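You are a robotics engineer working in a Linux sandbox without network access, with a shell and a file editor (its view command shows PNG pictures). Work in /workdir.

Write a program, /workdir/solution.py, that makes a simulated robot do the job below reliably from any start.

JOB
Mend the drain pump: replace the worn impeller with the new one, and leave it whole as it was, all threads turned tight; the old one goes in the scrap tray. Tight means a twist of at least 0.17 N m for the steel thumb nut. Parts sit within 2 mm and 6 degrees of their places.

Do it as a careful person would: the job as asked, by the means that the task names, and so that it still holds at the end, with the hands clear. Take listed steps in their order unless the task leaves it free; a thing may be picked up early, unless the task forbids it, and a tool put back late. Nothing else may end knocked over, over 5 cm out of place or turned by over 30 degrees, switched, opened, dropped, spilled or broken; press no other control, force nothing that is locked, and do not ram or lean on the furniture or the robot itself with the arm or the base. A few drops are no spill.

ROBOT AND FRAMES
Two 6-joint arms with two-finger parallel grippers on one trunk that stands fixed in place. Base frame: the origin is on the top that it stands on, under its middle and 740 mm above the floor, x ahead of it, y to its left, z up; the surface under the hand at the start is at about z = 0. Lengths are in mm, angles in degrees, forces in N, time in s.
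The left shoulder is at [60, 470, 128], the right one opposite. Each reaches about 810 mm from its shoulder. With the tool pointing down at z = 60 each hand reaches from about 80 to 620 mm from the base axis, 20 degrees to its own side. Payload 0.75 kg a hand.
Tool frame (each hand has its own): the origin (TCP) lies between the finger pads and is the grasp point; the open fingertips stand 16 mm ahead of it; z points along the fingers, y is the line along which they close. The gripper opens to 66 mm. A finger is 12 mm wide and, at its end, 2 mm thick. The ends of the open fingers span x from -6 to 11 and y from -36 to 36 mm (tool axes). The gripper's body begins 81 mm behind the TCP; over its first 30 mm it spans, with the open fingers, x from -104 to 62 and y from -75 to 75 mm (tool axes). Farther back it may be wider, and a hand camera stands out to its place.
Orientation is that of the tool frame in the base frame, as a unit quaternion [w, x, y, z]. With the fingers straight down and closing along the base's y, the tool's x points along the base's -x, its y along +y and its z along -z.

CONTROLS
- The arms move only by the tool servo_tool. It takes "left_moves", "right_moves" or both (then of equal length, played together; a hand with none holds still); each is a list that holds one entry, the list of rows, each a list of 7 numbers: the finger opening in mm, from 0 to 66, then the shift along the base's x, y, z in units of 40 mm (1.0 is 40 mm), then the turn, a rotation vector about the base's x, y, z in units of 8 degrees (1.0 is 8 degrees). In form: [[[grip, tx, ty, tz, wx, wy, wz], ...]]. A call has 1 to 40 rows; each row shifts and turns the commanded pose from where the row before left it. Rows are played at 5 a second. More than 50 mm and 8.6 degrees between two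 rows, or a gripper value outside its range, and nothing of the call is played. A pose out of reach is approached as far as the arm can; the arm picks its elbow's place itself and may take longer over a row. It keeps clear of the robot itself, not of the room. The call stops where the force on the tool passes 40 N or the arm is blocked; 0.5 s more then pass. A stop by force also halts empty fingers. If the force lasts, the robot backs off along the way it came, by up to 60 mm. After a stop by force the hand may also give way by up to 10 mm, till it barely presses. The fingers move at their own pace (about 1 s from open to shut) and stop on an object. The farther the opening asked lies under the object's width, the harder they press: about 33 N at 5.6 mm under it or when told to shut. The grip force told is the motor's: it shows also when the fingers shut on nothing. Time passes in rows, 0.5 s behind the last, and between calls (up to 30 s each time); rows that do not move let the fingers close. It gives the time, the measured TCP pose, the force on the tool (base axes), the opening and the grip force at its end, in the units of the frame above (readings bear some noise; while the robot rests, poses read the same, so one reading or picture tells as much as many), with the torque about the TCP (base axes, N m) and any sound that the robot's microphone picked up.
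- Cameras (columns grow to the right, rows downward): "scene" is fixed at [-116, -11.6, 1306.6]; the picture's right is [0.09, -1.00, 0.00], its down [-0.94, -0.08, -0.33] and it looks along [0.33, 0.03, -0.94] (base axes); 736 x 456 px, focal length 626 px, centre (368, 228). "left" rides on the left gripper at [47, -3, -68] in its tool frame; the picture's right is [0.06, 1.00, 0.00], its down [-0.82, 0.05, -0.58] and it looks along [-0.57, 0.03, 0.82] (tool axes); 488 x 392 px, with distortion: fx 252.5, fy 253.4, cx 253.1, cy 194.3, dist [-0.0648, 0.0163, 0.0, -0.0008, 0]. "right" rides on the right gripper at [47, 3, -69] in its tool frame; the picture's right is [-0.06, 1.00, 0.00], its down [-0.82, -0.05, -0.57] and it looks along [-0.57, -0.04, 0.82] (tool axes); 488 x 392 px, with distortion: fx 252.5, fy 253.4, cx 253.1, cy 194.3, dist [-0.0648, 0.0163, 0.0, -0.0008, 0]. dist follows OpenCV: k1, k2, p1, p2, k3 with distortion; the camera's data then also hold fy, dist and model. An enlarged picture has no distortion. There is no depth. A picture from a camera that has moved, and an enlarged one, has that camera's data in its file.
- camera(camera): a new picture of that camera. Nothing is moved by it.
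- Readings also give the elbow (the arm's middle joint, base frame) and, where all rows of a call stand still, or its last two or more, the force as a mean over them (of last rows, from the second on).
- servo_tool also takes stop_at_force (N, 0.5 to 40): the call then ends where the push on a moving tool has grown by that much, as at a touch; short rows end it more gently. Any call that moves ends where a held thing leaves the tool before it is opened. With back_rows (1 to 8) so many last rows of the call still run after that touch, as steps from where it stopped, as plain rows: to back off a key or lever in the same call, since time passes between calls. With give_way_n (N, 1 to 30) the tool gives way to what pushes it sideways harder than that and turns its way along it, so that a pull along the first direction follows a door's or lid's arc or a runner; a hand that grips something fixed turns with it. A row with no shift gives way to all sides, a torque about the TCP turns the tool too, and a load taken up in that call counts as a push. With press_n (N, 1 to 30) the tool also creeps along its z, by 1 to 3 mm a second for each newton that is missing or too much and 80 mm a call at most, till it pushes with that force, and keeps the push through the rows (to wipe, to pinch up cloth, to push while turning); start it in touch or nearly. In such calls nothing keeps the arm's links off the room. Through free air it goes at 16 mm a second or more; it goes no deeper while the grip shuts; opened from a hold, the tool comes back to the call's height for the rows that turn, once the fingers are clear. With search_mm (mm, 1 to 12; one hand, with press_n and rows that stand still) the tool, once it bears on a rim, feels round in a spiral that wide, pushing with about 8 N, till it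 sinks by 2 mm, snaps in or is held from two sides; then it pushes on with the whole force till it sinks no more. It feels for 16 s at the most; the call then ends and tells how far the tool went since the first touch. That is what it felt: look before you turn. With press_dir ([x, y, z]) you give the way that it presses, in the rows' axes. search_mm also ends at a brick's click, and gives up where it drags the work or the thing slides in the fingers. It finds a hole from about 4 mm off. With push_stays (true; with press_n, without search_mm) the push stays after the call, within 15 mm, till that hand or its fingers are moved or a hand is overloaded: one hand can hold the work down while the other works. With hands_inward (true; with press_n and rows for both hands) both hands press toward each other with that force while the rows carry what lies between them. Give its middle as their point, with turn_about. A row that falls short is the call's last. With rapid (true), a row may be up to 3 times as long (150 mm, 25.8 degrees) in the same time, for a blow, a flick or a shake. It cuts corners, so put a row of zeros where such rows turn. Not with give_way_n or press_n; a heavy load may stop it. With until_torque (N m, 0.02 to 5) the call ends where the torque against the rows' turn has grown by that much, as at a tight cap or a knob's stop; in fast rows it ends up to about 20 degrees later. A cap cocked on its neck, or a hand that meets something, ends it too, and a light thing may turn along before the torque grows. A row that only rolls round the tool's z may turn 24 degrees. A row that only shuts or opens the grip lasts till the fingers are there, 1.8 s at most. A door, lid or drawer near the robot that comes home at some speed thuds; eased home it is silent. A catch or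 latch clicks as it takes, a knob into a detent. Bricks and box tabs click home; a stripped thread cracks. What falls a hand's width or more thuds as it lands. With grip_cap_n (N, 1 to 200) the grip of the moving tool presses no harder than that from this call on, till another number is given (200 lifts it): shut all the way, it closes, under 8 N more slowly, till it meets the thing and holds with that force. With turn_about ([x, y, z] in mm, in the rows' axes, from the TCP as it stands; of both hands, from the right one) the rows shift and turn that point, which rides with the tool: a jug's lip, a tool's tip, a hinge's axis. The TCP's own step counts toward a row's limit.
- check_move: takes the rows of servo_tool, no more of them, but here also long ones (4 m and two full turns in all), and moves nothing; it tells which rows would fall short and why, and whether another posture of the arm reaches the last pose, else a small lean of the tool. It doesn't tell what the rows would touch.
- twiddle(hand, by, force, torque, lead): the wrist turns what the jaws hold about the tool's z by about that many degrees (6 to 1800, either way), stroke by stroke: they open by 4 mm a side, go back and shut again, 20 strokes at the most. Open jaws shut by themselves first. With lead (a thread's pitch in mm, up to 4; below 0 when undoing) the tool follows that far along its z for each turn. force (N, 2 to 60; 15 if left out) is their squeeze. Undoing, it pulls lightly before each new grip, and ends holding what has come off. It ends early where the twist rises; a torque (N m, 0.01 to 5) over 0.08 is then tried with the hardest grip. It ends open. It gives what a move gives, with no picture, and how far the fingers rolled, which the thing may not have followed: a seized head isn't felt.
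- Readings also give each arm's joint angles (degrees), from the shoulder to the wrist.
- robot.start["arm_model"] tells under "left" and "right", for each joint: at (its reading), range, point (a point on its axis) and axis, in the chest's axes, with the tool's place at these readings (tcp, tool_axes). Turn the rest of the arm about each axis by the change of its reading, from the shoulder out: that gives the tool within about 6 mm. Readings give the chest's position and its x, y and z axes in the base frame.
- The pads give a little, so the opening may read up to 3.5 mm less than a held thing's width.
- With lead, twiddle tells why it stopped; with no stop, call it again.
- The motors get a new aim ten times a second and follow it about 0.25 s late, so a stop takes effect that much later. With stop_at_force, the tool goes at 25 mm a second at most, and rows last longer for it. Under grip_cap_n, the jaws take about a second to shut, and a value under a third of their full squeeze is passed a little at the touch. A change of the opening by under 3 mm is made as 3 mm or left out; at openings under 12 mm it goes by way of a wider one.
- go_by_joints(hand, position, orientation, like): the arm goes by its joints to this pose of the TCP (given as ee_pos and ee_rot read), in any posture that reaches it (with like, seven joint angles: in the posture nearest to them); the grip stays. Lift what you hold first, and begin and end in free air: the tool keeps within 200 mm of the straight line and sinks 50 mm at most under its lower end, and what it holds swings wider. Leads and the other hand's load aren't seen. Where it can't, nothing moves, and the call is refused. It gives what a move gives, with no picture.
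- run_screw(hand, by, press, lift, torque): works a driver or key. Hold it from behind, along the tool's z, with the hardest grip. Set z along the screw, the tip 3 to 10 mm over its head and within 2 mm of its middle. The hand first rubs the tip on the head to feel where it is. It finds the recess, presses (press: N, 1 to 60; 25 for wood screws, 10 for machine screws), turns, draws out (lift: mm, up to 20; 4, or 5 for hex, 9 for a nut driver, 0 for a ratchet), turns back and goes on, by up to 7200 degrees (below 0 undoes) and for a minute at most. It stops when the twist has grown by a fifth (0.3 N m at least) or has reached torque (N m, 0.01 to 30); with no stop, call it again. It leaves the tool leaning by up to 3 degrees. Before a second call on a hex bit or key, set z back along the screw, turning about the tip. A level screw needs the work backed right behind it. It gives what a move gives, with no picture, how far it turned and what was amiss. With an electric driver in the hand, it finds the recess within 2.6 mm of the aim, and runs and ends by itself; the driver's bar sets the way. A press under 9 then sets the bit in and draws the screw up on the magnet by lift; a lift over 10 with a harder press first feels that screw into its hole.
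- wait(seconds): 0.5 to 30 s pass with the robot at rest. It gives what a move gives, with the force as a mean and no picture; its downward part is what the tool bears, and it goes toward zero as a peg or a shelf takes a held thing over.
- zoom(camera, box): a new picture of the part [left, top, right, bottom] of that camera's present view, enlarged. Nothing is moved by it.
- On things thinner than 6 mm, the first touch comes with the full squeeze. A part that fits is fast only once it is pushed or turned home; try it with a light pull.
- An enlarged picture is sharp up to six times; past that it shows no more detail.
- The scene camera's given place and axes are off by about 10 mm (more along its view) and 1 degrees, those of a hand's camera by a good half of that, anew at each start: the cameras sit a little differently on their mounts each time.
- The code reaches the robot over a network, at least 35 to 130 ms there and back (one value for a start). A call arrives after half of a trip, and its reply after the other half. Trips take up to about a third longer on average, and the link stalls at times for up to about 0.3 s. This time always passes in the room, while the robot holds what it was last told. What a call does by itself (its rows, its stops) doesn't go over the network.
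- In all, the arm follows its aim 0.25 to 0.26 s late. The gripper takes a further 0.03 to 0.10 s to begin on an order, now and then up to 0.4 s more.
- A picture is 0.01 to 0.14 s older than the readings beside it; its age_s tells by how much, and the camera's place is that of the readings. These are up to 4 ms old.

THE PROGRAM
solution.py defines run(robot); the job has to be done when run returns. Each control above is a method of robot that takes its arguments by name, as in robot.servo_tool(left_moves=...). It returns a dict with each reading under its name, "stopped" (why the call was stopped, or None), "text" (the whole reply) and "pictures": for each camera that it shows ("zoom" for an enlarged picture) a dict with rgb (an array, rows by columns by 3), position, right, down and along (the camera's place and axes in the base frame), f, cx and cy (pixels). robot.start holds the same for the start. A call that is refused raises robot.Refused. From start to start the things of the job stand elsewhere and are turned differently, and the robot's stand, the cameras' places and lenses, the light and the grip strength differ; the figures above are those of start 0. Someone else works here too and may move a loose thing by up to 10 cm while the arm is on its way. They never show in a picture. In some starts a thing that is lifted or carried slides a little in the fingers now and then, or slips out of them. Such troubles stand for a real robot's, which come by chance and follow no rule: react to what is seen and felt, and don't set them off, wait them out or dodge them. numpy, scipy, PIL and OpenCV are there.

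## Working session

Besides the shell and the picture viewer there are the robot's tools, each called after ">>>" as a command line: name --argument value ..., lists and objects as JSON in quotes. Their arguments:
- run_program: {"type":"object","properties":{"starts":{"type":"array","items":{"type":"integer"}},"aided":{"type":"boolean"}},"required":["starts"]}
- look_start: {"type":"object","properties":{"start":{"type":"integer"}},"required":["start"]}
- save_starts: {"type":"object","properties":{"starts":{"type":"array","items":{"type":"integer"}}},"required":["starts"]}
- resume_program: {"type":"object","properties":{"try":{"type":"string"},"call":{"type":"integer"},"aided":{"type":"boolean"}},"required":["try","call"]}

Start 0 reads:
clock: 0.0
left_ee_pos: [340.2, 92.9, 238.1]
left_ee_rot: [-0.007, 0.004, 1.0, 0.008]
left_ft_force: [0.1, 0.8, 1.1]
left_ft_torque: [0.02, 0.01, 0.02]
left_finger_gap: 66.0
left_gripper_force: 0.0
left_joint angles: [53.3, 25.1, 0.0, 52.8, 0.1, 103.4, 52.9]
left_elbow: [167.9, 324.9, 375.0]
right_ee_pos: [297.6, -191.7, 299.2]
right_ee_rot: [-0.005, -0.004, 1.0, -0.005]
right_ft_force: [0.0, -0.2, 0.0]
right_ft_torque: [-0.03, 0.05, 0.0]
right_finger_gap: 66.0
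right_gripper_force: 0.1
right_joint angles: [49.5, 3.7, 0.0, 71.7, 0.1, 105.5, 49.0]
right_elbow: [111.1, -409.9, 424.1]
chest position: [0.1, -0.0, 127.9]
chest axes: [[1.0, 0.0004, 0.0], [-0.0004, 1.0, 0.0], [0.0, 0.0, 1.0]]
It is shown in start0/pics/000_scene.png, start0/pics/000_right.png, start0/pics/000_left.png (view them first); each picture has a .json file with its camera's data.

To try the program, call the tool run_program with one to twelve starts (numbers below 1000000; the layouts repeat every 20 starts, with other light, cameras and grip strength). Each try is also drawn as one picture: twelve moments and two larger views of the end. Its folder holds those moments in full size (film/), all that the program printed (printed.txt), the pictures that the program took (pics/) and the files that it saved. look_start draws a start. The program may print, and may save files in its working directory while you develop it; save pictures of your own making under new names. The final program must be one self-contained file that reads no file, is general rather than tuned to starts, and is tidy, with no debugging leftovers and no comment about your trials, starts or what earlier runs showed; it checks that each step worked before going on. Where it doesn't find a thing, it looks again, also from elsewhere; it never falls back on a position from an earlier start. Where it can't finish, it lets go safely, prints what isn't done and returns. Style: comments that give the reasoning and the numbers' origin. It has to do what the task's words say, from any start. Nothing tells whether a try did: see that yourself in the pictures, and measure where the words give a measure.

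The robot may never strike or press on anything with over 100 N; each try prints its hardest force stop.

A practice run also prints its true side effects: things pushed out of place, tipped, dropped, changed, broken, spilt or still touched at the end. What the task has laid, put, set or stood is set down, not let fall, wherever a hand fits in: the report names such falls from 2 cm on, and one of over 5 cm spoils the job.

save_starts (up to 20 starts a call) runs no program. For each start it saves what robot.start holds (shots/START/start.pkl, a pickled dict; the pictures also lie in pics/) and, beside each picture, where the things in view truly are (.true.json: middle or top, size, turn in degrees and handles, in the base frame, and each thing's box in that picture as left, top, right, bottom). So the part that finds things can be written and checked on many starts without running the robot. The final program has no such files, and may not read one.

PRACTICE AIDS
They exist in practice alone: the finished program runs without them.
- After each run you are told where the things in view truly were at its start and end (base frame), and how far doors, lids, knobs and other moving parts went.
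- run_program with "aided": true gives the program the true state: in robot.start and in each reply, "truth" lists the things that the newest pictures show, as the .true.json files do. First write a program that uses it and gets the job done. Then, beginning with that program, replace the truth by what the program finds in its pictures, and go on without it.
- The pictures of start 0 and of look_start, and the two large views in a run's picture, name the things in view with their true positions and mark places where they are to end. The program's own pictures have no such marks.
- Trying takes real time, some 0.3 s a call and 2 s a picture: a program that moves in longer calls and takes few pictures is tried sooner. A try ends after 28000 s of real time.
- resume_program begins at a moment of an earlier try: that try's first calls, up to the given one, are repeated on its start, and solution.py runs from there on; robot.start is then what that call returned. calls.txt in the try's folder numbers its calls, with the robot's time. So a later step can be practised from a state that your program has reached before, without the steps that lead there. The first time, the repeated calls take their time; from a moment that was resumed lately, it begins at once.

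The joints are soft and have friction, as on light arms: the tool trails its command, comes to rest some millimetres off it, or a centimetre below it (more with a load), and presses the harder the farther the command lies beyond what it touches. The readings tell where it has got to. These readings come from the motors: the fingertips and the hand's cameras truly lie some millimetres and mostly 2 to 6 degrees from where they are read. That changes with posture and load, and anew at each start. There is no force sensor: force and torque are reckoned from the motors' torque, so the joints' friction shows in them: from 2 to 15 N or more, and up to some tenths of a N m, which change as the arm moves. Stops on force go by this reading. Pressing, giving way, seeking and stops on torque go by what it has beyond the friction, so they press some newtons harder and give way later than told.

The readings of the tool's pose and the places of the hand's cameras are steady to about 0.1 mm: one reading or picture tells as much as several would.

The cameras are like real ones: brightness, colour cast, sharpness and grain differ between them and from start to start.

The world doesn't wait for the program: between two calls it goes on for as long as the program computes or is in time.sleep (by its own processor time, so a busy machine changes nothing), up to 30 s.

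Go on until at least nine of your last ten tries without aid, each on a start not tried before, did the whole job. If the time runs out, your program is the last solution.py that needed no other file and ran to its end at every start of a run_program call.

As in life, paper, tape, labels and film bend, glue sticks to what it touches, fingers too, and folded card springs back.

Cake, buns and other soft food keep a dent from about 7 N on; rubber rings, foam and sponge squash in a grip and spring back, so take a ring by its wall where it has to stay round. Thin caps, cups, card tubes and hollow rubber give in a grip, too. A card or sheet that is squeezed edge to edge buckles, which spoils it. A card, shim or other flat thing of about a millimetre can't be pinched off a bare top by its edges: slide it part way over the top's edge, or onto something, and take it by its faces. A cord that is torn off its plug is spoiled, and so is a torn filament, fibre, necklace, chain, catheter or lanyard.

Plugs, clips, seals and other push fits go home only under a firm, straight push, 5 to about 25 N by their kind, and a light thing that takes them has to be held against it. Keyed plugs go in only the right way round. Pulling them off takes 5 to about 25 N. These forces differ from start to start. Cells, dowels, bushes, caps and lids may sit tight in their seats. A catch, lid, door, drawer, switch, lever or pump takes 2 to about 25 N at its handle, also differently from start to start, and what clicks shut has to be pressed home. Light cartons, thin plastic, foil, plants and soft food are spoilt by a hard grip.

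```bash
cd /workdir; ls -laR . | head -50; cat start0/pics/*.json; nproc; python3 --version
```

```text
.:
total 16
drwxr-xr-x  4 agent agent 4096 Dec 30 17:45 .
drwxr-xr-x 22 root  root  4096 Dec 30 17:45 ..
drwxr-xr-x  2 agent agent 4096 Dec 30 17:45 pics
drwxr-xr-x  3 agent agent 4096 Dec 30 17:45 start0

./pics:
total 8
drwxr-xr-x 2 agent agent 4096 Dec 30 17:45 .
drwxr-xr-x 4 agent agent 4096 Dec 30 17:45 ..

./start0:
total 12
drwxr-xr-x 3 agent agent 4096 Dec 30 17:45 .
drwxr-xr-x 4 agent agent 4096 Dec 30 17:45 ..
drwxr-xr-x 2 agent agent 4096 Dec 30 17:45 pics

./start0/pics:
total 972
drwxr-xr-x 2 agent agent   4096 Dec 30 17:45 .
drwxr-xr-x 3 agent agent   4096 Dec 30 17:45 ..
-rw-r--r-- 1 agent agent    270 Jan  1  1970 000_left.json
-rw-r--r-- 1 agent agent 257809 Jan  1  1970 000_left.png
-rw-r--r-- 1 agent agent    274 Jan  1  1970 000_right.json
-rw-r--r-- 1 agent agent 238407 Jan  1  1970 000_right.png
-rw-r--r-- 1 agent agent    197 Jan  1  1970 000_scene.json
-rw-r--r-- 1 agent agent 471859 Jan  1  1970 000_scene.png
{"position": [294.4, 89.6, 306.6], "right": [-0.0541, 0.9983, 0.0176], "down": [0.8239, 0.0347, 0.5656], "along": [0.5641, 0.0451, -0.8244], "f": 252.5, "cx": 253.1, "cy": 194.3, "fy": 253.4, "dist": [-0.0648, 0.0163, 0.0, -0.0008, 0], "model": "radial", "age_s": 0.055}{"position": [250.2, -188.6, 369.1], "right": [0.0513, 0.9986, -0.0109], "down": [0.8226, -0.0361, 0.5675], "along": [0.5663, -0.0381, -0.8233], "f": 252.5, "cx": 253.1, "cy": 194.3, "fy": 253.4, "dist": [-0.0648, 0.0163, 0.0, -0.0008, 0], "model": "radial", "age_s": 0.026}{"position": [-116.0, -11.6, 1306.6], "right": [0.0866, -0.9962, 0.0], "down": [-0.9397, -0.0817, -0.3321], "along": [0.3309, 0.0288, -0.9432], "f": 626.4, "cx": 368.0, "cy": 228.0, "age_s": 0.066}2
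Python 3.13.15
```

View /workdir/start0/pics/000_scene.png

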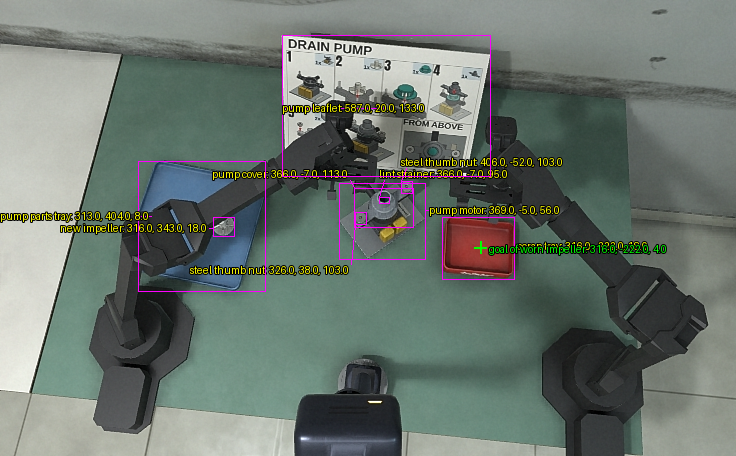

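View /workdir/start0/pics/000_left.png

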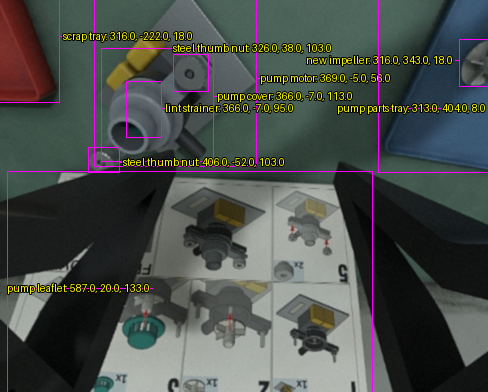

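View /workdir/start0/pics/000_right.png

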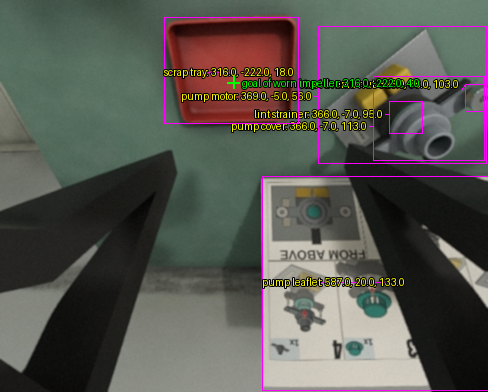

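>>> save_starts --starts '[0,1,2,3,4,5,6,7,8,9,10,11,12,13,14,15,16,17,18,19]'

```text
shots/0: start.pkl, pics/000_scene.true.json, pics/000_right.true.json, pics/000_left.true.json
shots/1: start.pkl, pics/000_scene.true.json, pics/000_right.true.json, pics/000_left.true.json
shots/2: start.pkl, pics/000_scene.true.json, pics/000_right.true.json, pics/000_left.true.json
shots/3: start.pkl, pics/000_scene.true.json, pics/000_right.true.json, pics/000_left.true.json
shots/4: start.pkl, pics/000_scene.true.json, pics/000_right.true.json, pics/000_left.true.json
shots/5: start.pkl, pics/000_scene.true.json, pics/000_right.true.json, pics/000_left.true.json
shots/6: start.pkl, pics/000_scene.true.json, pics/000_right.true.json, pics/000_left.true.json
shots/7: start.pkl, pics/000_scene.true.json, pics/000_right.true.json, pics/000_left.true.json
shots/8: start.pkl, pics/000_scene.true.json, pics/000_right.true.json, pics/000_left.true.json
shots/9: start.pkl, pics/000_scene.true.json, pics/000_right.true.json, pics/000_left.true.json
shots/10: start.pkl, pics/000_scene.true.json, pics/000_right.true.json, pics/000_left.true.json
shots/11: start.pkl, pics/000_scene.true.json, pics/000_right.true.json, pics/000_left.true.json
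shots/12: start.pkl, pics/000_scene.true.json, pics/000_right.true.json, pics/000_left.true.json
shots/13: start.pkl, pics/000_scene.true.json, pics/000_right.true.json, pics/000_left.true.json
shots/14: start.pkl, pics/000_scene.true.json, pics/000_right.true.json, pics/000_left.true.json
shots/15: start.pkl, pics/000_scene.true.json, pics/000_right.true.json, pics/000_left.true.json
shots/16: start.pkl, pics/000_scene.true.json, pics/000_right.true.json, pics/000_left.true.json
shots/17: start.pkl, pics/000_scene.true.json, pics/000_right.true.json, pics/000_left.true.json
shots/18: start.pkl, pics/000_scene.true.json, pics/000_right.true.json, pics/000_left.true.json
shots/19: start.pkl, pics/000_scene.true.json, pics/000_right.true.json, pics/000_left.true.json
```

```bash
cd /workdir; ls shots/0 shots/0/pics; cat shots/0/pics/000_scene.true.json; echo; python3 -c "
import pickle
d=pickle.load(open('shots/0/start.pkl','rb'))
for k,v in d.items():
    if k=='pictures':
        for c,p in v.items():
            print(c,{a:(b.shape if a=='rgb' else b) for a,b in p.items()})
    else: print(k,':',v)
"; pip list 2>/dev/null
```

```text
shots/0:
pics
start.pkl

shots/0/pics:
000_left.json
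000_left.png
000_left.true.json
000_right.json
000_right.png
000_right.true.json
000_scene.json
000_scene.png
000_scene.true.json
{"time_s": 0.0, "things": [{"name": "pump motor", "centre": [369.0, -5.0, 56.0], "size": [160.0, 117.0, 111.0], "yaw": -48.0, "tilt": 0, "foot_top_z": [0.0, 111.0], "box": [339, 183, 425, 259]}, {"name": "new impeller", "centre": [316.0, 343.0, 18.0], "size": [47.0, 45.0, 28.0], "yaw": -96.0, "tilt": 0, "foot_top_z": [4.0, 32.0], "box": [213, 217, 234, 236]}, {"name": "lint strainer", "centre": [366.0, -7.0, 95.0], "size": [60.0, 60.0, 25.0], "yaw": -48.0, "tilt": 0, "foot_top_z": [82.0, 107.0], "box": [379, 197, 389, 203]}, {"name": "pump cover", "centre": [366.0, -7.0, 113.0], "size": [142.0, 62.0, 48.0], "yaw": -48.0, "tilt": 0, "foot_top_z": [89.0, 137.0], "box": [354, 188, 413, 227]}, {"name": "steel thumb nut", "centre": [326.0, 38.0, 103.0], "size": [24.0, 24.0, 17.0], "yaw": -48.0, "tilt": 0, "foot_top_z": [95.0, 112.0], "box": [355, 212, 366, 224]}, {"name": "steel thumb nut", "centre": [406.0, -52.0, 103.0], "size": [24.0, 24.0, 17.0], "yaw": -48.0, "tilt": 0, "foot_top_z": [95.0, 112.0], "box": [401, 181, 412, 193]}, {"name": "scrap tray", "top": [316.0, -222.0, 4.0], "size": [144.0, 114.0], "yaw": -90.0}, {"name": "scrap tray", "centre": [316.0, -222.0, 18.0], "size": [150.0, 120.0, 35.0], "yaw": -90.0, "tilt": 0, "foot_top_z": [0.0, 35.0], "box": [442, 217, 514, 279]}, {"name": "pump leaflet", "centre": [587.0, 20.0, 133.0], "size": [420.0, 193.0, 265.0], "yaw": -90.0, "tilt": 0, "foot_top_z": [0.0, 265.0], "box": [282, 35, 490, 176]}, {"name": "pump parts tray", "centre": [313.0, 404.0, 8.0], "size": [266.0, 260.0, 16.0], "yaw": -96.0, "tilt": 0, "foot_top_z": [0.0, 16.0], "box": [138, 161, 265, 291]}]}
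stopped : None
text : clock: 0.0
left_ee_pos: [340.2, 92.9, 238.1]
left_ee_rot: [-0.007, 0.004, 1.0, 0.008]
left_ft_force: [0.1, 0.8, 1.1]
left_ft_torque: [0.02, 0.01, 0.02]
left_finger_gap: 66.0
left_gripper_force: 0.0
left_joint angles: [53.3, 25.1, 0.0, 52.8, 0.1, 103.4, 52.9]
left_elbow: [167.9, 324.9, 375.0]
right_ee_pos: [297.6, -191.7, 299.2]
right_ee_rot: [-0.005, -0.004, 1.0, -0.005]
right_ft_force: [0.0, -0.2, 0.0]
right_ft_torque: [-0.03, 0.05, 0.0]
right_finger_gap: 66.0
right_gripper_force: 0.1
right_joint angles: [49.5, 3.7, 0.0, 71.7, 0.1, 105.5, 49.0]
right_elbow: [111.1, -409.9, 424.1]
chest position: [0.1, -0.0, 127.9]
chest axes: [[1.0, 0.0004, 0.0], [-0.0004, 1.0, 0.0], [0.0, 0.0, 1.0]]
clock : 0.0
left_ee_pos : [340.2, 92.9, 238.1]
left_ee_rot : [-0.007, 0.004, 1.0, 0.008]
left_ft_force : [0.1, 0.8, 1.1]
left_ft_torque : [0.02, 0.01, 0.02]
left_finger_gap : 66.0
left_gripper_force : 0.0
left_joint angles : [53.3, 25.1, 0.0, 52.8, 0.1, 103.4, 52.9]
left_elbow : [167.9, 324.9, 375.0]
right_ee_pos : [297.6, -191.7, 299.2]
right_ee_rot : [-0.005, -0.004, 1.0, -0.005]
right_ft_force : [0.0, -0.2, 0.0]
right_ft_torque : [-0.03, 0.05, 0.0]
right_finger_gap : 66.0
right_gripper_force : 0.1
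right_joint angles : [49.5, 3.7, 0.0, 71.7, 0.1, 105.5, 49.0]
right_elbow : [111.1, -409.9, 424.1]
chest position : [0.1, -0.0, 127.9]
chest axes : [[1.0, 0.0004, 0.0], [-0.0004, 1.0, 0.0], [0.0, 0.0, 1.0]]
scene {'position': array([-116. ,  -11.6, 1306.6]), 'right': array([ 0.0866, -0.9962,  0.    ]), 'down': array([-0.9397, -0.0817, -0.3321]), 'along': array([ 0.3309,  0.0288, -0.9432]), 'f': 626.4, 'cx': 368.0, 'cy': 228.0, 'age_s': 0.066, 'rgb': (456, 736, 3)}
right {'position': array([ 250.2, -188.6,  369.1]), 'right': array([ 0.0513,  0.9986, -0.0109]), 'down': array([ 0.8226, -0.0361,  0.5675]), 'along': array([ 0.5663, -0.0381, -0.8233]), 'f': 252.5, 'cx': 253.1, 'cy': 194.3, 'fy': 253.4, 'dist': array([-0.0648,  0.0163,  0.    , -0.0008,  0.    ]), 'model': 'radial', 'age_s': 0.026, 'rgb': (392, 488, 3)}
left {'position': array([294.4,  89.6, 306.6]), 'right': array([-0.0541,  0.9983,  0.0176]), 'down': array([0.8239, 0.0347, 0.5656]), 'along': array([ 0.5641,  0.0451, -0.8244]), 'f': 252.5, 'cx': 253.1, 'cy': 194.3, 'fy': 253.4, 'dist': array([-0.0648,  0.0163,  0.    , -0.0008,  0.    ]), 'model': 'radial', 'age_s': 0.055, 'rgb': (392, 488, 3)}
arm_model : {'left': {'at': [53.34, 25.06, 0.01, 52.8, 0.12, 103.37, 52.93], 'range': [[-175.0, 175.0], [-104.0, 70.0], [0.0, 0.0], [2.0, 178.0], [-175.0, 175.0], [-105.0, 126.0], [-175.0, 175.0]], 'point': [[60.0, 470.0, -48.0], [60.0, 470.0, 0.0], [60.0, 470.0, 0.0], [168.1, 324.8, 246.6], [284.8, 167.9, 288.7], [343.2, 89.5, 309.7], [341.6, 91.2, 205.0]], 'axis': [[0.0, 0.0, -1.0], [0.8022, 0.597, 0.0], [0.0, 0.0, 0.0], [0.8022, 0.597, 0.0], [-0.5837, 0.7843, -0.2104], [0.8025, 0.5967, -0.0021], [0.0145, -0.016, 0.9998]], 'slides': [False, False, False, False, False, False, False], 'tcp': [340.3, 92.7, 110.0], 'tool_axes':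 [[-0.9999, 0.0067, 0.0138], [0.0069, 0.9999, 0.0159], [-0.0137, 0.016, -0.9998]]}, 'right': {'at': [49.49, 3.67, 0.0, 71.74, 0.11, 105.49, 49.03], 'range': [[-175.0, 175.0], [-104.0, 70.0], [0.0, 0.0], [2.0, 178.0], [-175.0, 175.0], [-105.0, 126.0], [-175.0, 175.0]], 'point': [[60.0, -470.0, -48.0], [60.0, -470.0, 0.0], [60.0, -470.0, 0.0], [111.1, -410.2, 295.6], [236.8, -263.1, 346.0], [299.6, -189.5, 371.2], [298.4, -190.6, 266.4]], 'axis': [[0.0, 0.0, 1.0], [-0.7603, 0.6495, 0.0], [0.0, 0.0, 0.0], [-0.7603, 0.6495, 0.0], [0.6286, 0.7358, 0.2518], [-0.7606, 0.6492, 0.0018], [-0.0117, -0.0109, -0.9999]], 'slides': [False, False, False, False, False, False, False], 'tcp': [297.4, -191.6, 171.4], 'tool_axes': [[-0.9999, -0.0077, 0.011], [-0.0078, 0.9999, -0.0108], [-0.0109, -0.0109, -0.9999]]}}
```

```bash
cd /workdir; python3 -c "
import json,pickle
for s in range(20):
    t=json.load(open(f'shots/{s}/pics/000_scene.true.json'))['things']
    d=pickle.load(open(f'shots/{s}/start.pkl','rb'))
    print('==',s,d['left_ee_pos'],d['right_ee_pos'],d['chest position'],d['pictures']['scene']['position'],d['pictures']['scene']['f'], d['arm_model']['left']['point'][1])
    for x in t:
        print('   ',x['name'],x.get('centre',x.get('top')),x['size'],x['yaw'],x.get('foot_top_z'))
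"
python3 -c "
from PIL import Image
W=Image.new('RGB',(736*3,456*4))
for s in range(12):
    W.paste(Image.open(f'/workdir/shots/{s}/pics/000_scene.png'),(736*(s%3),456*(s//3)))
W.save('/workdir/m1.png')
W=Image.new('RGB',(736*3,456*3))
for s in range(8):
    W.paste(Image.open(f'/workdir/shots/{s+12}/pics/000_scene.png'),(736*(s%3),456*(s//3)))
W.save('/workdir/m2.png')
"
```

```text
== 0 [340.2, 92.9, 238.1] [297.6, -191.7, 299.2] [0.1, -0.0, 127.9] [-116.   -11.6 1306.6] 626.4 [60.0, 470.0, 0.0]
    pump motor [369.0, -5.0, 56.0] [160.0, 117.0, 111.0] -48.0 [0.0, 111.0]
    new impeller [316.0, 343.0, 18.0] [47.0, 45.0, 28.0] -96.0 [4.0, 32.0]
    lint strainer [366.0, -7.0, 95.0] [60.0, 60.0, 25.0] -48.0 [82.0, 107.0]
    pump cover [366.0, -7.0, 113.0] [142.0, 62.0, 48.0] -48.0 [89.0, 137.0]
    steel thumb nut [326.0, 38.0, 103.0] [24.0, 24.0, 17.0] -48.0 [95.0, 112.0]
    steel thumb nut [406.0, -52.0, 103.0] [24.0, 24.0, 17.0] -48.0 [95.0, 112.0]
    scrap tray [316.0, -222.0, 4.0] [144.0, 114.0] -90.0 None
    scrap tray [316.0, -222.0, 18.0] [150.0, 120.0, 35.0] -90.0 [0.0, 35.0]
    pump leaflet [587.0, 20.0, 133.0] [420.0, 193.0, 265.0] -90.0 [0.0, 265.0]
    pump parts tray [313.0, 404.0, 8.0] [266.0, 260.0, 16.0] -96.0 [0.0, 16.0]
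== 1 [396.0, 471.5, 266.4] [309.1, -382.5, 273.6] [-0.0, 0.1, 128.0] [-151.5 -536.   818.8] 572.6 [60.0, 470.0, 0.0]
    pump motor [185.0, -85.0, 56.0] [160.0, 117.0, 111.0] -98.0 [0.0, 111.0]
    new impeller [310.0, 265.0, 18.0] [47.0, 45.0, 28.0] -90.0 [4.0, 32.0]
    pump cover [182.0, -84.0, 113.0] [142.0, 62.0, 48.0] -98.0 [89.0, 137.0]
    steel thumb nut [190.0, -25.0, 103.0] [24.0, 24.0, 17.0] -98.0 [95.0, 112.0]
    steel thumb nut [174.0, -144.0, 103.0] [24.0, 24.0, 17.0] -98.0 [95.0, 112.0]
    scrap tray [298.0, -265.0, 4.0] [144.0, 114.0] -94.0 None
    scrap tray [298.0, -265.0, 18.0] [150.0, 120.0, 35.0] -94.0 [0.0, 35.0]
    pump parts tray [300.0, 325.0, 8.0] [266.0, 260.0, 16.0] -90.0 [0.0, 16.0]
    pump leaflet [530.0, -115.0, 133.0] [420.0, 193.0, 265.0] -84.0 [0.0, 265.0]
== 2 [329.2, 128.5, 239.1] [325.9, -133.4, 238.7] [0.0, 0.0, 128.1] [-279.5 -532.8  350.4] 626.4 [60.0, 470.0, 0.0]
    pump motor [370.0, 9.0, 56.0] [160.0, 117.0, 111.0] -125.0 [0.0, 111.0]
    new impeller [357.0, 299.0, 18.0] [47.0, 45.0, 28.0] -83.0 [4.0, 32.0]
    lint strainer [367.0, 11.0, 95.0] [60.0, 60.0, 25.0] -125.0 [82.0, 107.0]
    pump cover [367.0, 11.0, 113.0] [142.0, 62.0, 48.0] -125.0 [89.0, 137.0]
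    steel thumb nut [402.0, 60.0, 103.0] [24.0, 24.0, 17.0] -125.0 [95.0, 112.0]
    steel thumb nut [333.0, -38.0, 103.0] [24.0, 24.0, 17.0] -125.0 [95.0, 112.0]
    scrap tray [418.0, -198.0, 4.0] [144.0, 114.0] -92.0 None
    scrap tray [418.0, -198.0, 18.0] [150.0, 120.0, 35.0] -92.0 [0.0, 35.0]
    pump leaflet [605.0, 37.0, 133.0] [420.0, 193.0, 265.0] -91.0 [0.0, 265.0]
    pump parts tray [339.0, 358.0, 8.0] [266.0, 260.0, 16.0] -83.0 [0.0, 16.0]
== 3 [296.1, 193.3, 274.7] [336.7, -102.7, 238.7] [-0.0, -0.1, 127.9] [-385.1 -921.1 1306.9] 626.4 [60.0, 470.0, 0.0]
    pump motor [328.0, 104.0, 56.0] [160.0, 117.0, 111.0] -115.0 [0.0, 111.0]
    new impeller [329.0, 341.0, 18.0] [47.0, 45.0, 28.0] -94.0 [4.0, 32.0]
    lint strainer [324.0, 105.0, 95.0] [60.0, 60.0, 25.0] -115.0 [82.0, 107.0]
    pump cover [324.0, 105.0, 113.0] [142.0, 62.0, 48.0] -115.0 [89.0, 137.0]
    steel thumb nut [350.0, 160.0, 103.0] [24.0, 24.0, 17.0] -115.0 [95.0, 112.0]
    steel thumb nut [299.0, 51.0, 103.0] [24.0, 24.0, 17.0] -115.0 [95.0, 112.0]
    scrap tray [406.0, -217.0, 4.0] [144.0, 114.0] -109.0 None
    scrap tray [406.0, -217.0, 18.0] [150.0, 120.0, 35.0] -109.0 [0.0, 35.0]
    pump parts tray [324.0, 401.0, 8.0] [266.0, 260.0, 16.0] -94.0 [0.0, 16.0]
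    pump leaflet [606.0, 120.0, 133.0] [420.0, 193.0, 265.0] -95.0 [0.0, 265.0]
== 4 [279.8, 72.1, 274.8] [287.6, -205.9, 280.2] [-0.0, 0.2, 128.1] [-246.7 -575.9  589.1] 626.4 [60.0, 470.0, 0.0]
    pump motor [338.0, -33.0, 56.0] [160.0, 117.0, 111.0] -42.0 [0.0, 111.0]
    new impeller [345.0, 230.0, 18.0] [47.0, 45.0, 28.0] -70.0 [4.0, 32.0]
    lint strainer [336.0, -35.0, 95.0] [60.0, 60.0, 25.0] -42.0 [82.0, 107.0]
    pump cover [336.0, -35.0, 113.0] [142.0, 62.0, 48.0] -42.0 [89.0, 137.0]
    steel thumb nut [291.0, 5.0, 103.0] [24.0, 24.0, 17.0] -42.0 [95.0, 112.0]
    steel thumb nut [381.0, -75.0, 103.0] [24.0, 24.0, 17.0] -42.0 [95.0, 112.0]
    scrap tray [373.0, -282.0, 4.0] [144.0, 114.0] -75.0 None
    scrap tray [373.0, -282.0, 18.0] [150.0, 120.0, 35.0] -75.0 [0.0, 35.0]
    pump parts tray [315.0, 283.0, 8.0] [266.0, 260.0, 16.0] -70.0 [0.0, 16.0]
    pump leaflet [612.0, -52.0, 133.0] [420.0, 193.0, 265.0] -89.0 [0.0, 265.0]
== 5 [347.0, 63.8, 237.9] [309.3, -169.9, 239.3] [0.2, 0.0, 128.1] [-406.1  852.5  662.5] 626.4 [60.0, 470.0, 0.0]
    pump motor [298.0, -28.0, 56.0] [160.0, 117.0, 111.0] -102.0 [0.0, 111.0]
    new impeller [322.0, 296.0, 18.0] [47.0, 45.0, 28.0] -94.0 [4.0, 32.0]
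    lint strainer [295.0, -27.0, 95.0] [60.0, 60.0, 25.0] -102.0 [82.0, 107.0]
    pump cover [295.0, -27.0, 113.0] [142.0, 62.0, 48.0] -102.0 [89.0, 137.0]
    steel thumb nut [307.0, 32.0, 103.0] [24.0, 24.0, 17.0] -102.0 [95.0, 112.0]
    steel thumb nut [283.0, -86.0, 103.0] [24.0, 24.0, 17.0] -102.0 [95.0, 112.0]
    scrap tray [338.0, -268.0, 4.0] [144.0, 114.0] -98.0 None
    scrap tray [338.0, -268.0, 18.0] [150.0, 120.0, 35.0] -98.0 [0.0, 35.0]
    pump leaflet [594.0, 105.0, 133.0] [420.0, 193.0, 265.0] -92.0 [0.0, 265.0]
    pump parts tray [316.0, 357.0, 8.0] [266.0, 260.0, 16.0] -94.0 [0.0, 16.0]
== 6 [317.3, 156.1, 270.4] [345.9, -62.7, 237.2] [-0.1, -0.0, 128.0] [ 45.9  70.3 971.9] 606.6 [60.0, 470.0, 0.0]
    pump motor [322.0, 83.0, 56.0] [160.0, 117.0, 111.0] -99.0 [0.0, 111.0]
    new impeller [366.0, 278.0, 18.0] [47.0, 45.0, 28.0] -88.0 [4.0, 32.0]
    lint strainer [319.0, 84.0, 95.0] [60.0, 60.0, 25.0] -99.0 [82.0, 107.0]
    pump cover [319.0, 84.0, 113.0] [142.0, 62.0, 48.0] -99.0 [89.0, 137.0]
    steel thumb nut [328.0, 143.0, 103.0] [24.0, 24.0, 17.0] -99.0 [95.0, 112.0]
    steel thumb nut [309.0, 25.0, 103.0] [24.0, 24.0, 17.0] -99.0 [95.0, 112.0]
    scrap tray [321.0, -227.0, 4.0] [144.0, 114.0] -63.0 None
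    scrap tray [321.0, -227.0, 18.0] [150.0, 120.0, 35.0] -63.0 [0.0, 35.0]
    pump leaflet [595.0, -46.0, 133.0] [420.0, 193.0, 265.0] -96.0 [0.0, 265.0]
    pump parts tray [354.0, 338.0, 8.0] [266.0, 260.0, 16.0] -88.0 [0.0, 16.0]
== 7 [285.9, 32.3, 237.9] [355.4, -219.0, 239.8] [-0.0, -0.0, 128.0] [-221.7 -600.8  534.8] 626.4 [60.0, 470.0, 0.0]
    pump motor [379.0, -63.0, 56.0] [160.0, 117.0, 111.0] -45.0 [0.0, 111.0]
    new impeller [348.0, 277.0, 18.0] [47.0, 45.0, 28.0] -98.0 [4.0, 32.0]
    lint strainer [376.0, -65.0, 95.0] [60.0, 60.0, 25.0] -45.0 [82.0, 107.0]
    pump cover [376.0, -65.0, 113.0] [142.0, 62.0, 48.0] -45.0 [89.0, 137.0]
    steel thumb nut [334.0, -23.0, 103.0] [24.0, 24.0, 17.0] -45.0 [95.0, 112.0]
    steel thumb nut [419.0, -107.0, 103.0] [24.0, 24.0, 17.0] -45.0 [95.0, 112.0]
    scrap tray [417.0, -267.0, 4.0] [144.0, 114.0] -100.0 None
    scrap tray [417.0, -267.0, 18.0] [150.0, 120.0, 35.0] -100.0 [0.0, 35.0]
    pump leaflet [627.0, 4.0, 133.0] [420.0, 193.0, 265.0] -90.0 [0.0, 265.0]
    pump parts tray [346.0, 337.0, 8.0] [266.0, 260.0, 16.0] -98.0 [0.0, 16.0]
== 8 [272.9, 95.4, 289.4] [314.1, -159.8, 239.3] [0.1, 0.0, 127.9] [-339.6 -619.4 1032.3] 626.4 [60.0, 470.0, 0.0]
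    pump motor [249.0, 21.0, 56.0] [160.0, 117.0, 111.0] -123.0 [0.0, 111.0]
    new impeller [339.0, 292.0, 18.0] [47.0, 45.0, 28.0] -80.0 [4.0, 32.0]
    lint strainer [246.0, 23.0, 95.0] [60.0, 60.0, 25.0] -123.0 [82.0, 107.0]
    pump cover [246.0, 23.0, 113.0] [142.0, 62.0, 48.0] -123.0 [89.0, 137.0]
    steel thumb nut [278.0, 73.0, 103.0] [24.0, 24.0, 17.0] -123.0 [95.0, 112.0]
    steel thumb nut [214.0, -28.0, 103.0] [24.0, 24.0, 17.0] -123.0 [95.0, 112.0]
    scrap tray [308.0, -229.0, 4.0] [144.0, 114.0] -67.0 None
    scrap tray [308.0, -229.0, 18.0] [150.0, 120.0, 35.0] -67.0 [0.0, 35.0]
    pump leaflet [540.0, -78.0, 133.0] [420.0, 193.0, 265.0] -100.0 [0.0, 265.0]
    pump parts tray [320.0, 349.0, 8.0] [266.0, 260.0, 16.0] -80.0 [0.0, 16.0]
== 9 [267.8, 108.6, 282.8] [321.4, -144.3, 239.0] [-0.1, -0.1, 128.0] [-350.5 -871.6 1327.2] 626.4 [60.0, 470.0, 0.0]
    pump motor [312.0, 50.0, 56.0] [160.0, 117.0, 111.0] -109.0 [0.0, 111.0]
    new impeller [307.0, 282.0, 18.0] [47.0, 45.0, 28.0] -90.0 [4.0, 32.0]
    lint strainer [308.0, 51.0, 95.0] [60.0, 60.0, 25.0] -109.0 [82.0, 107.0]
    pump cover [308.0, 51.0, 113.0] [142.0, 62.0, 48.0] -109.0 [89.0, 137.0]
    steel thumb nut [328.0, 108.0, 103.0] [24.0, 24.0, 17.0] -109.0 [95.0, 112.0]
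    steel thumb nut [289.0, -6.0, 103.0] [24.0, 24.0, 17.0] -109.0 [95.0, 112.0]
    scrap tray [262.0, -210.0, 4.0] [144.0, 114.0] -99.0 None
    scrap tray [262.0, -210.0, 18.0] [150.0, 120.0, 35.0] -99.0 [0.0, 35.0]
    pump leaflet [558.0, -10.0, 133.0] [420.0, 193.0, 265.0] -86.0 [0.0, 265.0]
    pump parts tray [297.0, 342.0, 8.0] [266.0, 260.0, 16.0] -90.0 [0.0, 16.0]
== 10 [347.4, 60.6, 237.6] [294.3, -196.4, 293.8] [0.2, -0.0, 128.0] [-160.9  725.1 1012.2] 626.4 [60.0, 470.0, 0.0]
    pump motor [284.0, -49.0, 56.0] [160.0, 117.0, 111.0] -131.0 [0.0, 111.0]
    new impeller [345.0, 240.0, 18.0] [47.0, 45.0, 28.0] -100.0 [4.0, 32.0]
    lint strainer [282.0, -47.0, 95.0] [60.0, 60.0, 25.0] -131.0 [82.0, 107.0]
    pump cover [282.0, -47.0, 113.0] [142.0, 62.0, 48.0] -131.0 [89.0, 137.0]
    steel thumb nut [321.0, -2.0, 103.0] [24.0, 24.0, 17.0] -131.0 [95.0, 112.0]
    steel thumb nut [242.0, -92.0, 103.0] [24.0, 24.0, 17.0] -131.0 [95.0, 112.0]
    scrap tray [357.0, -347.0, 4.0] [144.0, 114.0] -88.0 None
    pump leaflet [546.0, -95.0, 133.0] [420.0, 193.0, 265.0] -90.0 [0.0, 265.0]
    scrap tray [357.0, -347.0, 18.0] [150.0, 120.0, 35.0] -88.0 [0.0, 35.0]
    pump parts tray [346.0, 301.0, 8.0] [266.0, 260.0, 16.0] -100.0 [0.0, 16.0]
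== 11 [347.9, 231.3, 239.3] [332.5, -115.7, 238.1] [0.0, 0.1, 128.0] [-513.6  909.4 1251.4] 626.4 [60.0, 470.0, 0.0]
    pump motor [337.0, 80.0, 56.0] [160.0, 117.0, 111.0] -121.0 [0.0, 111.0]
    new impeller [340.0, 340.0, 18.0] [47.0, 45.0, 28.0] -79.0 [4.0, 32.0]
    lint strainer [334.0, 82.0, 95.0] [60.0, 60.0, 25.0] -121.0 [82.0, 107.0]
    pump cover [334.0, 82.0, 113.0] [142.0, 62.0, 48.0] -121.0 [89.0, 137.0]
    steel thumb nut [365.0, 133.0, 103.0] [24.0, 24.0, 17.0] -121.0 [95.0, 112.0]
    steel thumb nut [303.0, 31.0, 103.0] [24.0, 24.0, 17.0] -121.0 [95.0, 112.0]
    scrap tray [344.0, -179.0, 4.0] [144.0, 114.0] -67.0 None
    scrap tray [344.0, -179.0, 18.0] [150.0, 120.0, 35.0] -67.0 [0.0, 35.0]
    pump leaflet [575.0, -69.0, 133.0] [420.0, 193.0, 265.0] -82.0 [0.0, 265.0]
    pump parts tray [319.0, 397.0, 8.0] [266.0, 260.0, 16.0] -79.0 [0.0, 16.0]
== 12 [326.1, 136.8, 269.7] [310.2, -168.2, 239.5] [0.0, 0.2, 128.0] [  9.6 491.5 832.3] 626.4 [60.0, 470.0, 0.0]
    pump motor [244.0, 44.0, 56.0] [160.0, 117.0, 111.0] -156.0 [0.0, 111.0]
    new impeller [347.0, 300.0, 18.0] [47.0, 45.0, 28.0] -89.0 [4.0, 32.0]
    lint strainer [243.0, 47.0, 95.0] [60.0, 60.0, 25.0] -156.0 [82.0, 107.0]
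    pump cover [243.0, 47.0, 113.0] [142.0, 62.0, 48.0] -156.0 [89.0, 137.0]
    steel thumb nut [298.0, 72.0, 103.0] [24.0, 24.0, 17.0] -156.0 [95.0, 112.0]
    steel thumb nut [188.0, 23.0, 103.0] [24.0, 24.0, 17.0] -156.0 [95.0, 112.0]
    scrap tray [330.0, -272.0, 4.0] [144.0, 114.0] -89.0 None
    scrap tray [330.0, -272.0, 18.0] [150.0, 120.0, 35.0] -89.0 [0.0, 35.0]
    pump leaflet [562.0, -23.0, 133.0] [420.0, 193.0, 265.0] -104.0 [0.0, 265.0]
    pump parts tray [336.0, 360.0, 8.0] [266.0, 260.0, 16.0] -89.0 [0.0, 16.0]
== 13 [394.5, 468.6, 202.0] [246.3, -338.9, 363.2] [0.0, -0.2, 128.0] [-557.6  811.8  873.6] 626.4 [60.0, 470.0, 0.0]
    pump motor [224.0, -141.0, 56.0] [160.0, 117.0, 111.0] -61.0 [0.0, 111.0]
    new impeller [306.0, 217.0, 18.0] [47.0, 45.0, 28.0] -90.0 [4.0, 32.0]
    lint strainer [221.0, -143.0, 95.0] [60.0, 60.0, 25.0] -61.0 [82.0, 107.0]
    pump cover [221.0, -143.0, 113.0] [142.0, 62.0, 48.0] -61.0 [89.0, 137.0]
    steel thumb nut [192.0, -90.0, 103.0] [24.0, 24.0, 17.0] -61.0 [95.0, 112.0]
    steel thumb nut [250.0, -195.0, 103.0] [24.0, 24.0, 17.0] -61.0 [95.0, 112.0]
    scrap tray [272.0, -342.0, 4.0] [144.0, 114.0] -88.0 None
    pump parts tray [297.0, 277.0, 8.0] [266.0, 260.0, 16.0] -90.0 [0.0, 16.0]
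    scrap tray [272.0, -342.0, 18.0] [150.0, 120.0, 35.0] -88.0 [0.0, 35.0]
    pump leaflet [509.0, -129.0, 133.0] [420.0, 193.0, 265.0] -75.0 [0.0, 265.0]
== 14 [267.0, 111.5, 288.1] [321.5, -144.9, 271.2] [-0.1, -0.1, 128.0] [  34.9  178.8 1049. ] 591.9 [60.0, 470.0, 0.0]
    pump motor [235.0, 12.0, 56.0] [160.0, 117.0, 111.0] -157.0 [0.0, 111.0]
    new impeller [368.0, 311.0, 18.0] [47.0, 45.0, 28.0] -81.0 [4.0, 32.0]
    lint strainer [234.0, 15.0, 95.0] [60.0, 60.0, 25.0] -157.0 [82.0, 107.0]
    pump cover [234.0, 15.0, 113.0] [142.0, 62.0, 48.0] -157.0 [89.0, 137.0]
    steel thumb nut [289.0, 39.0, 103.0] [24.0, 24.0, 17.0] -157.0 [95.0, 112.0]
    steel thumb nut [179.0, -8.0, 103.0] [24.0, 24.0, 17.0] -157.0 [95.0, 112.0]
    scrap tray [417.0, -258.0, 4.0] [144.0, 114.0] -72.0 None
    scrap tray [417.0, -258.0, 18.0] [150.0, 120.0, 35.0] -72.0 [0.0, 35.0]
    pump leaflet [610.0, 50.0, 133.0] [420.0, 193.0, 265.0] -90.0 [0.0, 265.0]
    pump parts tray [348.0, 368.0, 8.0] [266.0, 260.0, 16.0] -81.0 [0.0, 16.0]
== 15 [348.3, 54.6, 237.1] [345.7, -234.2, 239.5] [-0.0, -0.1, 128.0] [-88.9 -13.8 636.9] 300.6 [60.0, 470.0, 0.0]
    pump motor [402.0, -40.0, 56.0] [160.0, 117.0, 111.0] -118.0 [0.0, 111.0]
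    new impeller [308.0, 298.0, 18.0] [47.0, 45.0, 28.0] -98.0 [4.0, 32.0]
    lint strainer [399.0, -38.0, 95.0] [60.0, 60.0, 25.0] -118.0 [82.0, 107.0]
    pump cover [399.0, -38.0, 113.0] [142.0, 62.0, 48.0] -118.0 [89.0, 137.0]
    steel thumb nut [427.0, 15.0, 103.0] [24.0, 24.0, 17.0] -118.0 [95.0, 112.0]
    steel thumb nut [371.0, -91.0, 103.0] [24.0, 24.0, 17.0] -118.0 [95.0, 112.0]
    scrap tray [367.0, -261.0, 4.0] [144.0, 114.0] -59.0 None
    scrap tray [367.0, -261.0, 18.0] [150.0, 120.0, 35.0] -59.0 [0.0, 35.0]
    pump leaflet [608.0, 30.0, 133.0] [420.0, 193.0, 265.0] -89.0 [0.0, 265.0]
    pump parts tray [307.0, 359.0, 8.0] [266.0, 260.0, 16.0] -98.0 [0.0, 16.0]
== 16 [341.5, 91.1, 259.8] [316.0, -157.2, 286.3] [0.0, -0.1, 127.9] [-180.3 -652.  1060.6] 626.4 [60.0, 470.0, 0.0]
    pump motor [338.0, 15.0, 56.0] [160.0, 117.0, 111.0] -45.0 [0.0, 111.0]
    new impeller [353.0, 335.0, 18.0] [47.0, 45.0, 28.0] -86.0 [4.0, 32.0]
    lint strainer [335.0, 12.0, 95.0] [60.0, 60.0, 25.0] -45.0 [82.0, 107.0]
    pump cover [335.0, 12.0, 113.0] [142.0, 62.0, 48.0] -45.0 [89.0, 137.0]
    steel thumb nut [293.0, 54.0, 103.0] [24.0, 24.0, 17.0] -45.0 [95.0, 112.0]
    steel thumb nut [377.0, -30.0, 103.0] [24.0, 24.0, 17.0] -45.0 [95.0, 112.0]
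    scrap tray [364.0, -203.0, 4.0] [144.0, 114.0] -81.0 None
    scrap tray [364.0, -203.0, 18.0] [150.0, 120.0, 35.0] -81.0 [0.0, 35.0]
    pump leaflet [587.0, 14.0, 133.0] [420.0, 193.0, 265.0] -91.0 [0.0, 265.0]
    pump parts tray [339.0, 394.0, 8.0] [266.0, 260.0, 16.0] -86.0 [0.0, 16.0]
== 17 [308.4, 173.4, 239.4] [267.0, -108.3, 290.9] [0.1, -0.2, 128.1] [ 59.3 752.9 445.1] 626.4 [60.0, 470.0, 0.0]
    pump motor [375.0, 42.0, 56.0] [160.0, 117.0, 111.0] -79.0 [0.0, 111.0]
    new impeller [310.0, 300.0, 18.0] [47.0, 45.0, 28.0] -96.0 [4.0, 32.0]
    lint strainer [371.0, 42.0, 95.0] [60.0, 60.0, 25.0] -79.0 [82.0, 107.0]
    pump cover [371.0, 42.0, 113.0] [142.0, 62.0, 48.0] -79.0 [89.0, 137.0]
    steel thumb nut [360.0, 100.0, 103.0] [24.0, 24.0, 17.0] -79.0 [95.0, 112.0]
    steel thumb nut [383.0, -17.0, 103.0] [24.0, 24.0, 17.0] -79.0 [95.0, 112.0]
    scrap tray [331.0, -180.0, 4.0] [144.0, 114.0] -99.0 None
    scrap tray [331.0, -180.0, 18.0] [150.0, 120.0, 35.0] -99.0 [0.0, 35.0]
    pump parts tray [306.0, 360.0, 8.0] [266.0, 260.0, 16.0] -96.0 [0.0, 16.0]
    pump leaflet [601.0, 17.0, 133.0] [420.0, 193.0, 265.0] -85.0 [0.0, 265.0]
== 18 [318.0, 154.6, 238.8] [340.7, -88.2, 237.6] [0.0, -0.1, 128.0] [-167.9  747.6 1046. ] 626.4 [60.0, 470.0, 0.0]
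    pump motor [291.0, 72.0, 56.0] [160.0, 117.0, 111.0] -42.0 [0.0, 111.0]
    new impeller [355.0, 287.0, 18.0] [47.0, 45.0, 28.0] -96.0 [4.0, 32.0]
    lint strainer [288.0, 70.0, 95.0] [60.0, 60.0, 25.0] -42.0 [82.0, 107.0]
    pump cover [288.0, 70.0, 113.0] [142.0, 62.0, 48.0] -42.0 [89.0, 137.0]
    steel thumb nut [244.0, 109.0, 103.0] [24.0, 24.0, 17.0] -42.0 [95.0, 112.0]
    steel thumb nut [333.0, 30.0, 103.0] [24.0, 24.0, 17.0] -42.0 [95.0, 112.0]
    scrap tray [407.0, -210.0, 4.0] [144.0, 114.0] -89.0 None
    scrap tray [407.0, -210.0, 18.0] [150.0, 120.0, 35.0] -89.0 [0.0, 35.0]
    pump parts tray [352.0, 348.0, 8.0] [266.0, 260.0, 16.0] -96.0 [0.0, 16.0]
    pump leaflet [609.0, 15.0, 133.0] [420.0, 193.0, 265.0] -90.0 [0.0, 265.0]
== 19 [334.0, 113.8, 238.5] [325.5, -134.9, 238.6] [-0.1, 0.0, 128.0] [ -271.7 -1012.2  1330. ] 626.4 [60.0, 470.0, 0.0]
    pump motor [280.0, 58.0, 56.0] [160.0, 117.0, 111.0] -164.0 [0.0, 111.0]
    new impeller [320.0, 310.0, 18.0] [47.0, 45.0, 28.0] -90.0 [4.0, 32.0]
    lint strainer [279.0, 61.0, 95.0] [60.0, 60.0, 25.0] -164.0 [82.0, 107.0]
    pump cover [279.0, 61.0, 113.0] [142.0, 62.0, 48.0] -164.0 [89.0, 137.0]
    steel thumb nut [337.0, 77.0, 103.0] [24.0, 24.0, 17.0] -164.0 [95.0, 112.0]
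    steel thumb nut [221.0, 45.0, 103.0] [24.0, 24.0, 17.0] -164.0 [95.0, 112.0]
    scrap tray [306.0, -288.0, 4.0] [144.0, 114.0] -107.0 None
    scrap tray [306.0, -288.0, 18.0] [150.0, 120.0, 35.0] -107.0 [0.0, 35.0]
    pump leaflet [609.0, -47.0, 133.0] [420.0, 193.0, 265.0] -88.0 [0.0, 265.0]
    pump parts tray [310.0, 370.0, 8.0] [266.0, 260.0, 16.0] -90.0 [0.0, 16.0]
```

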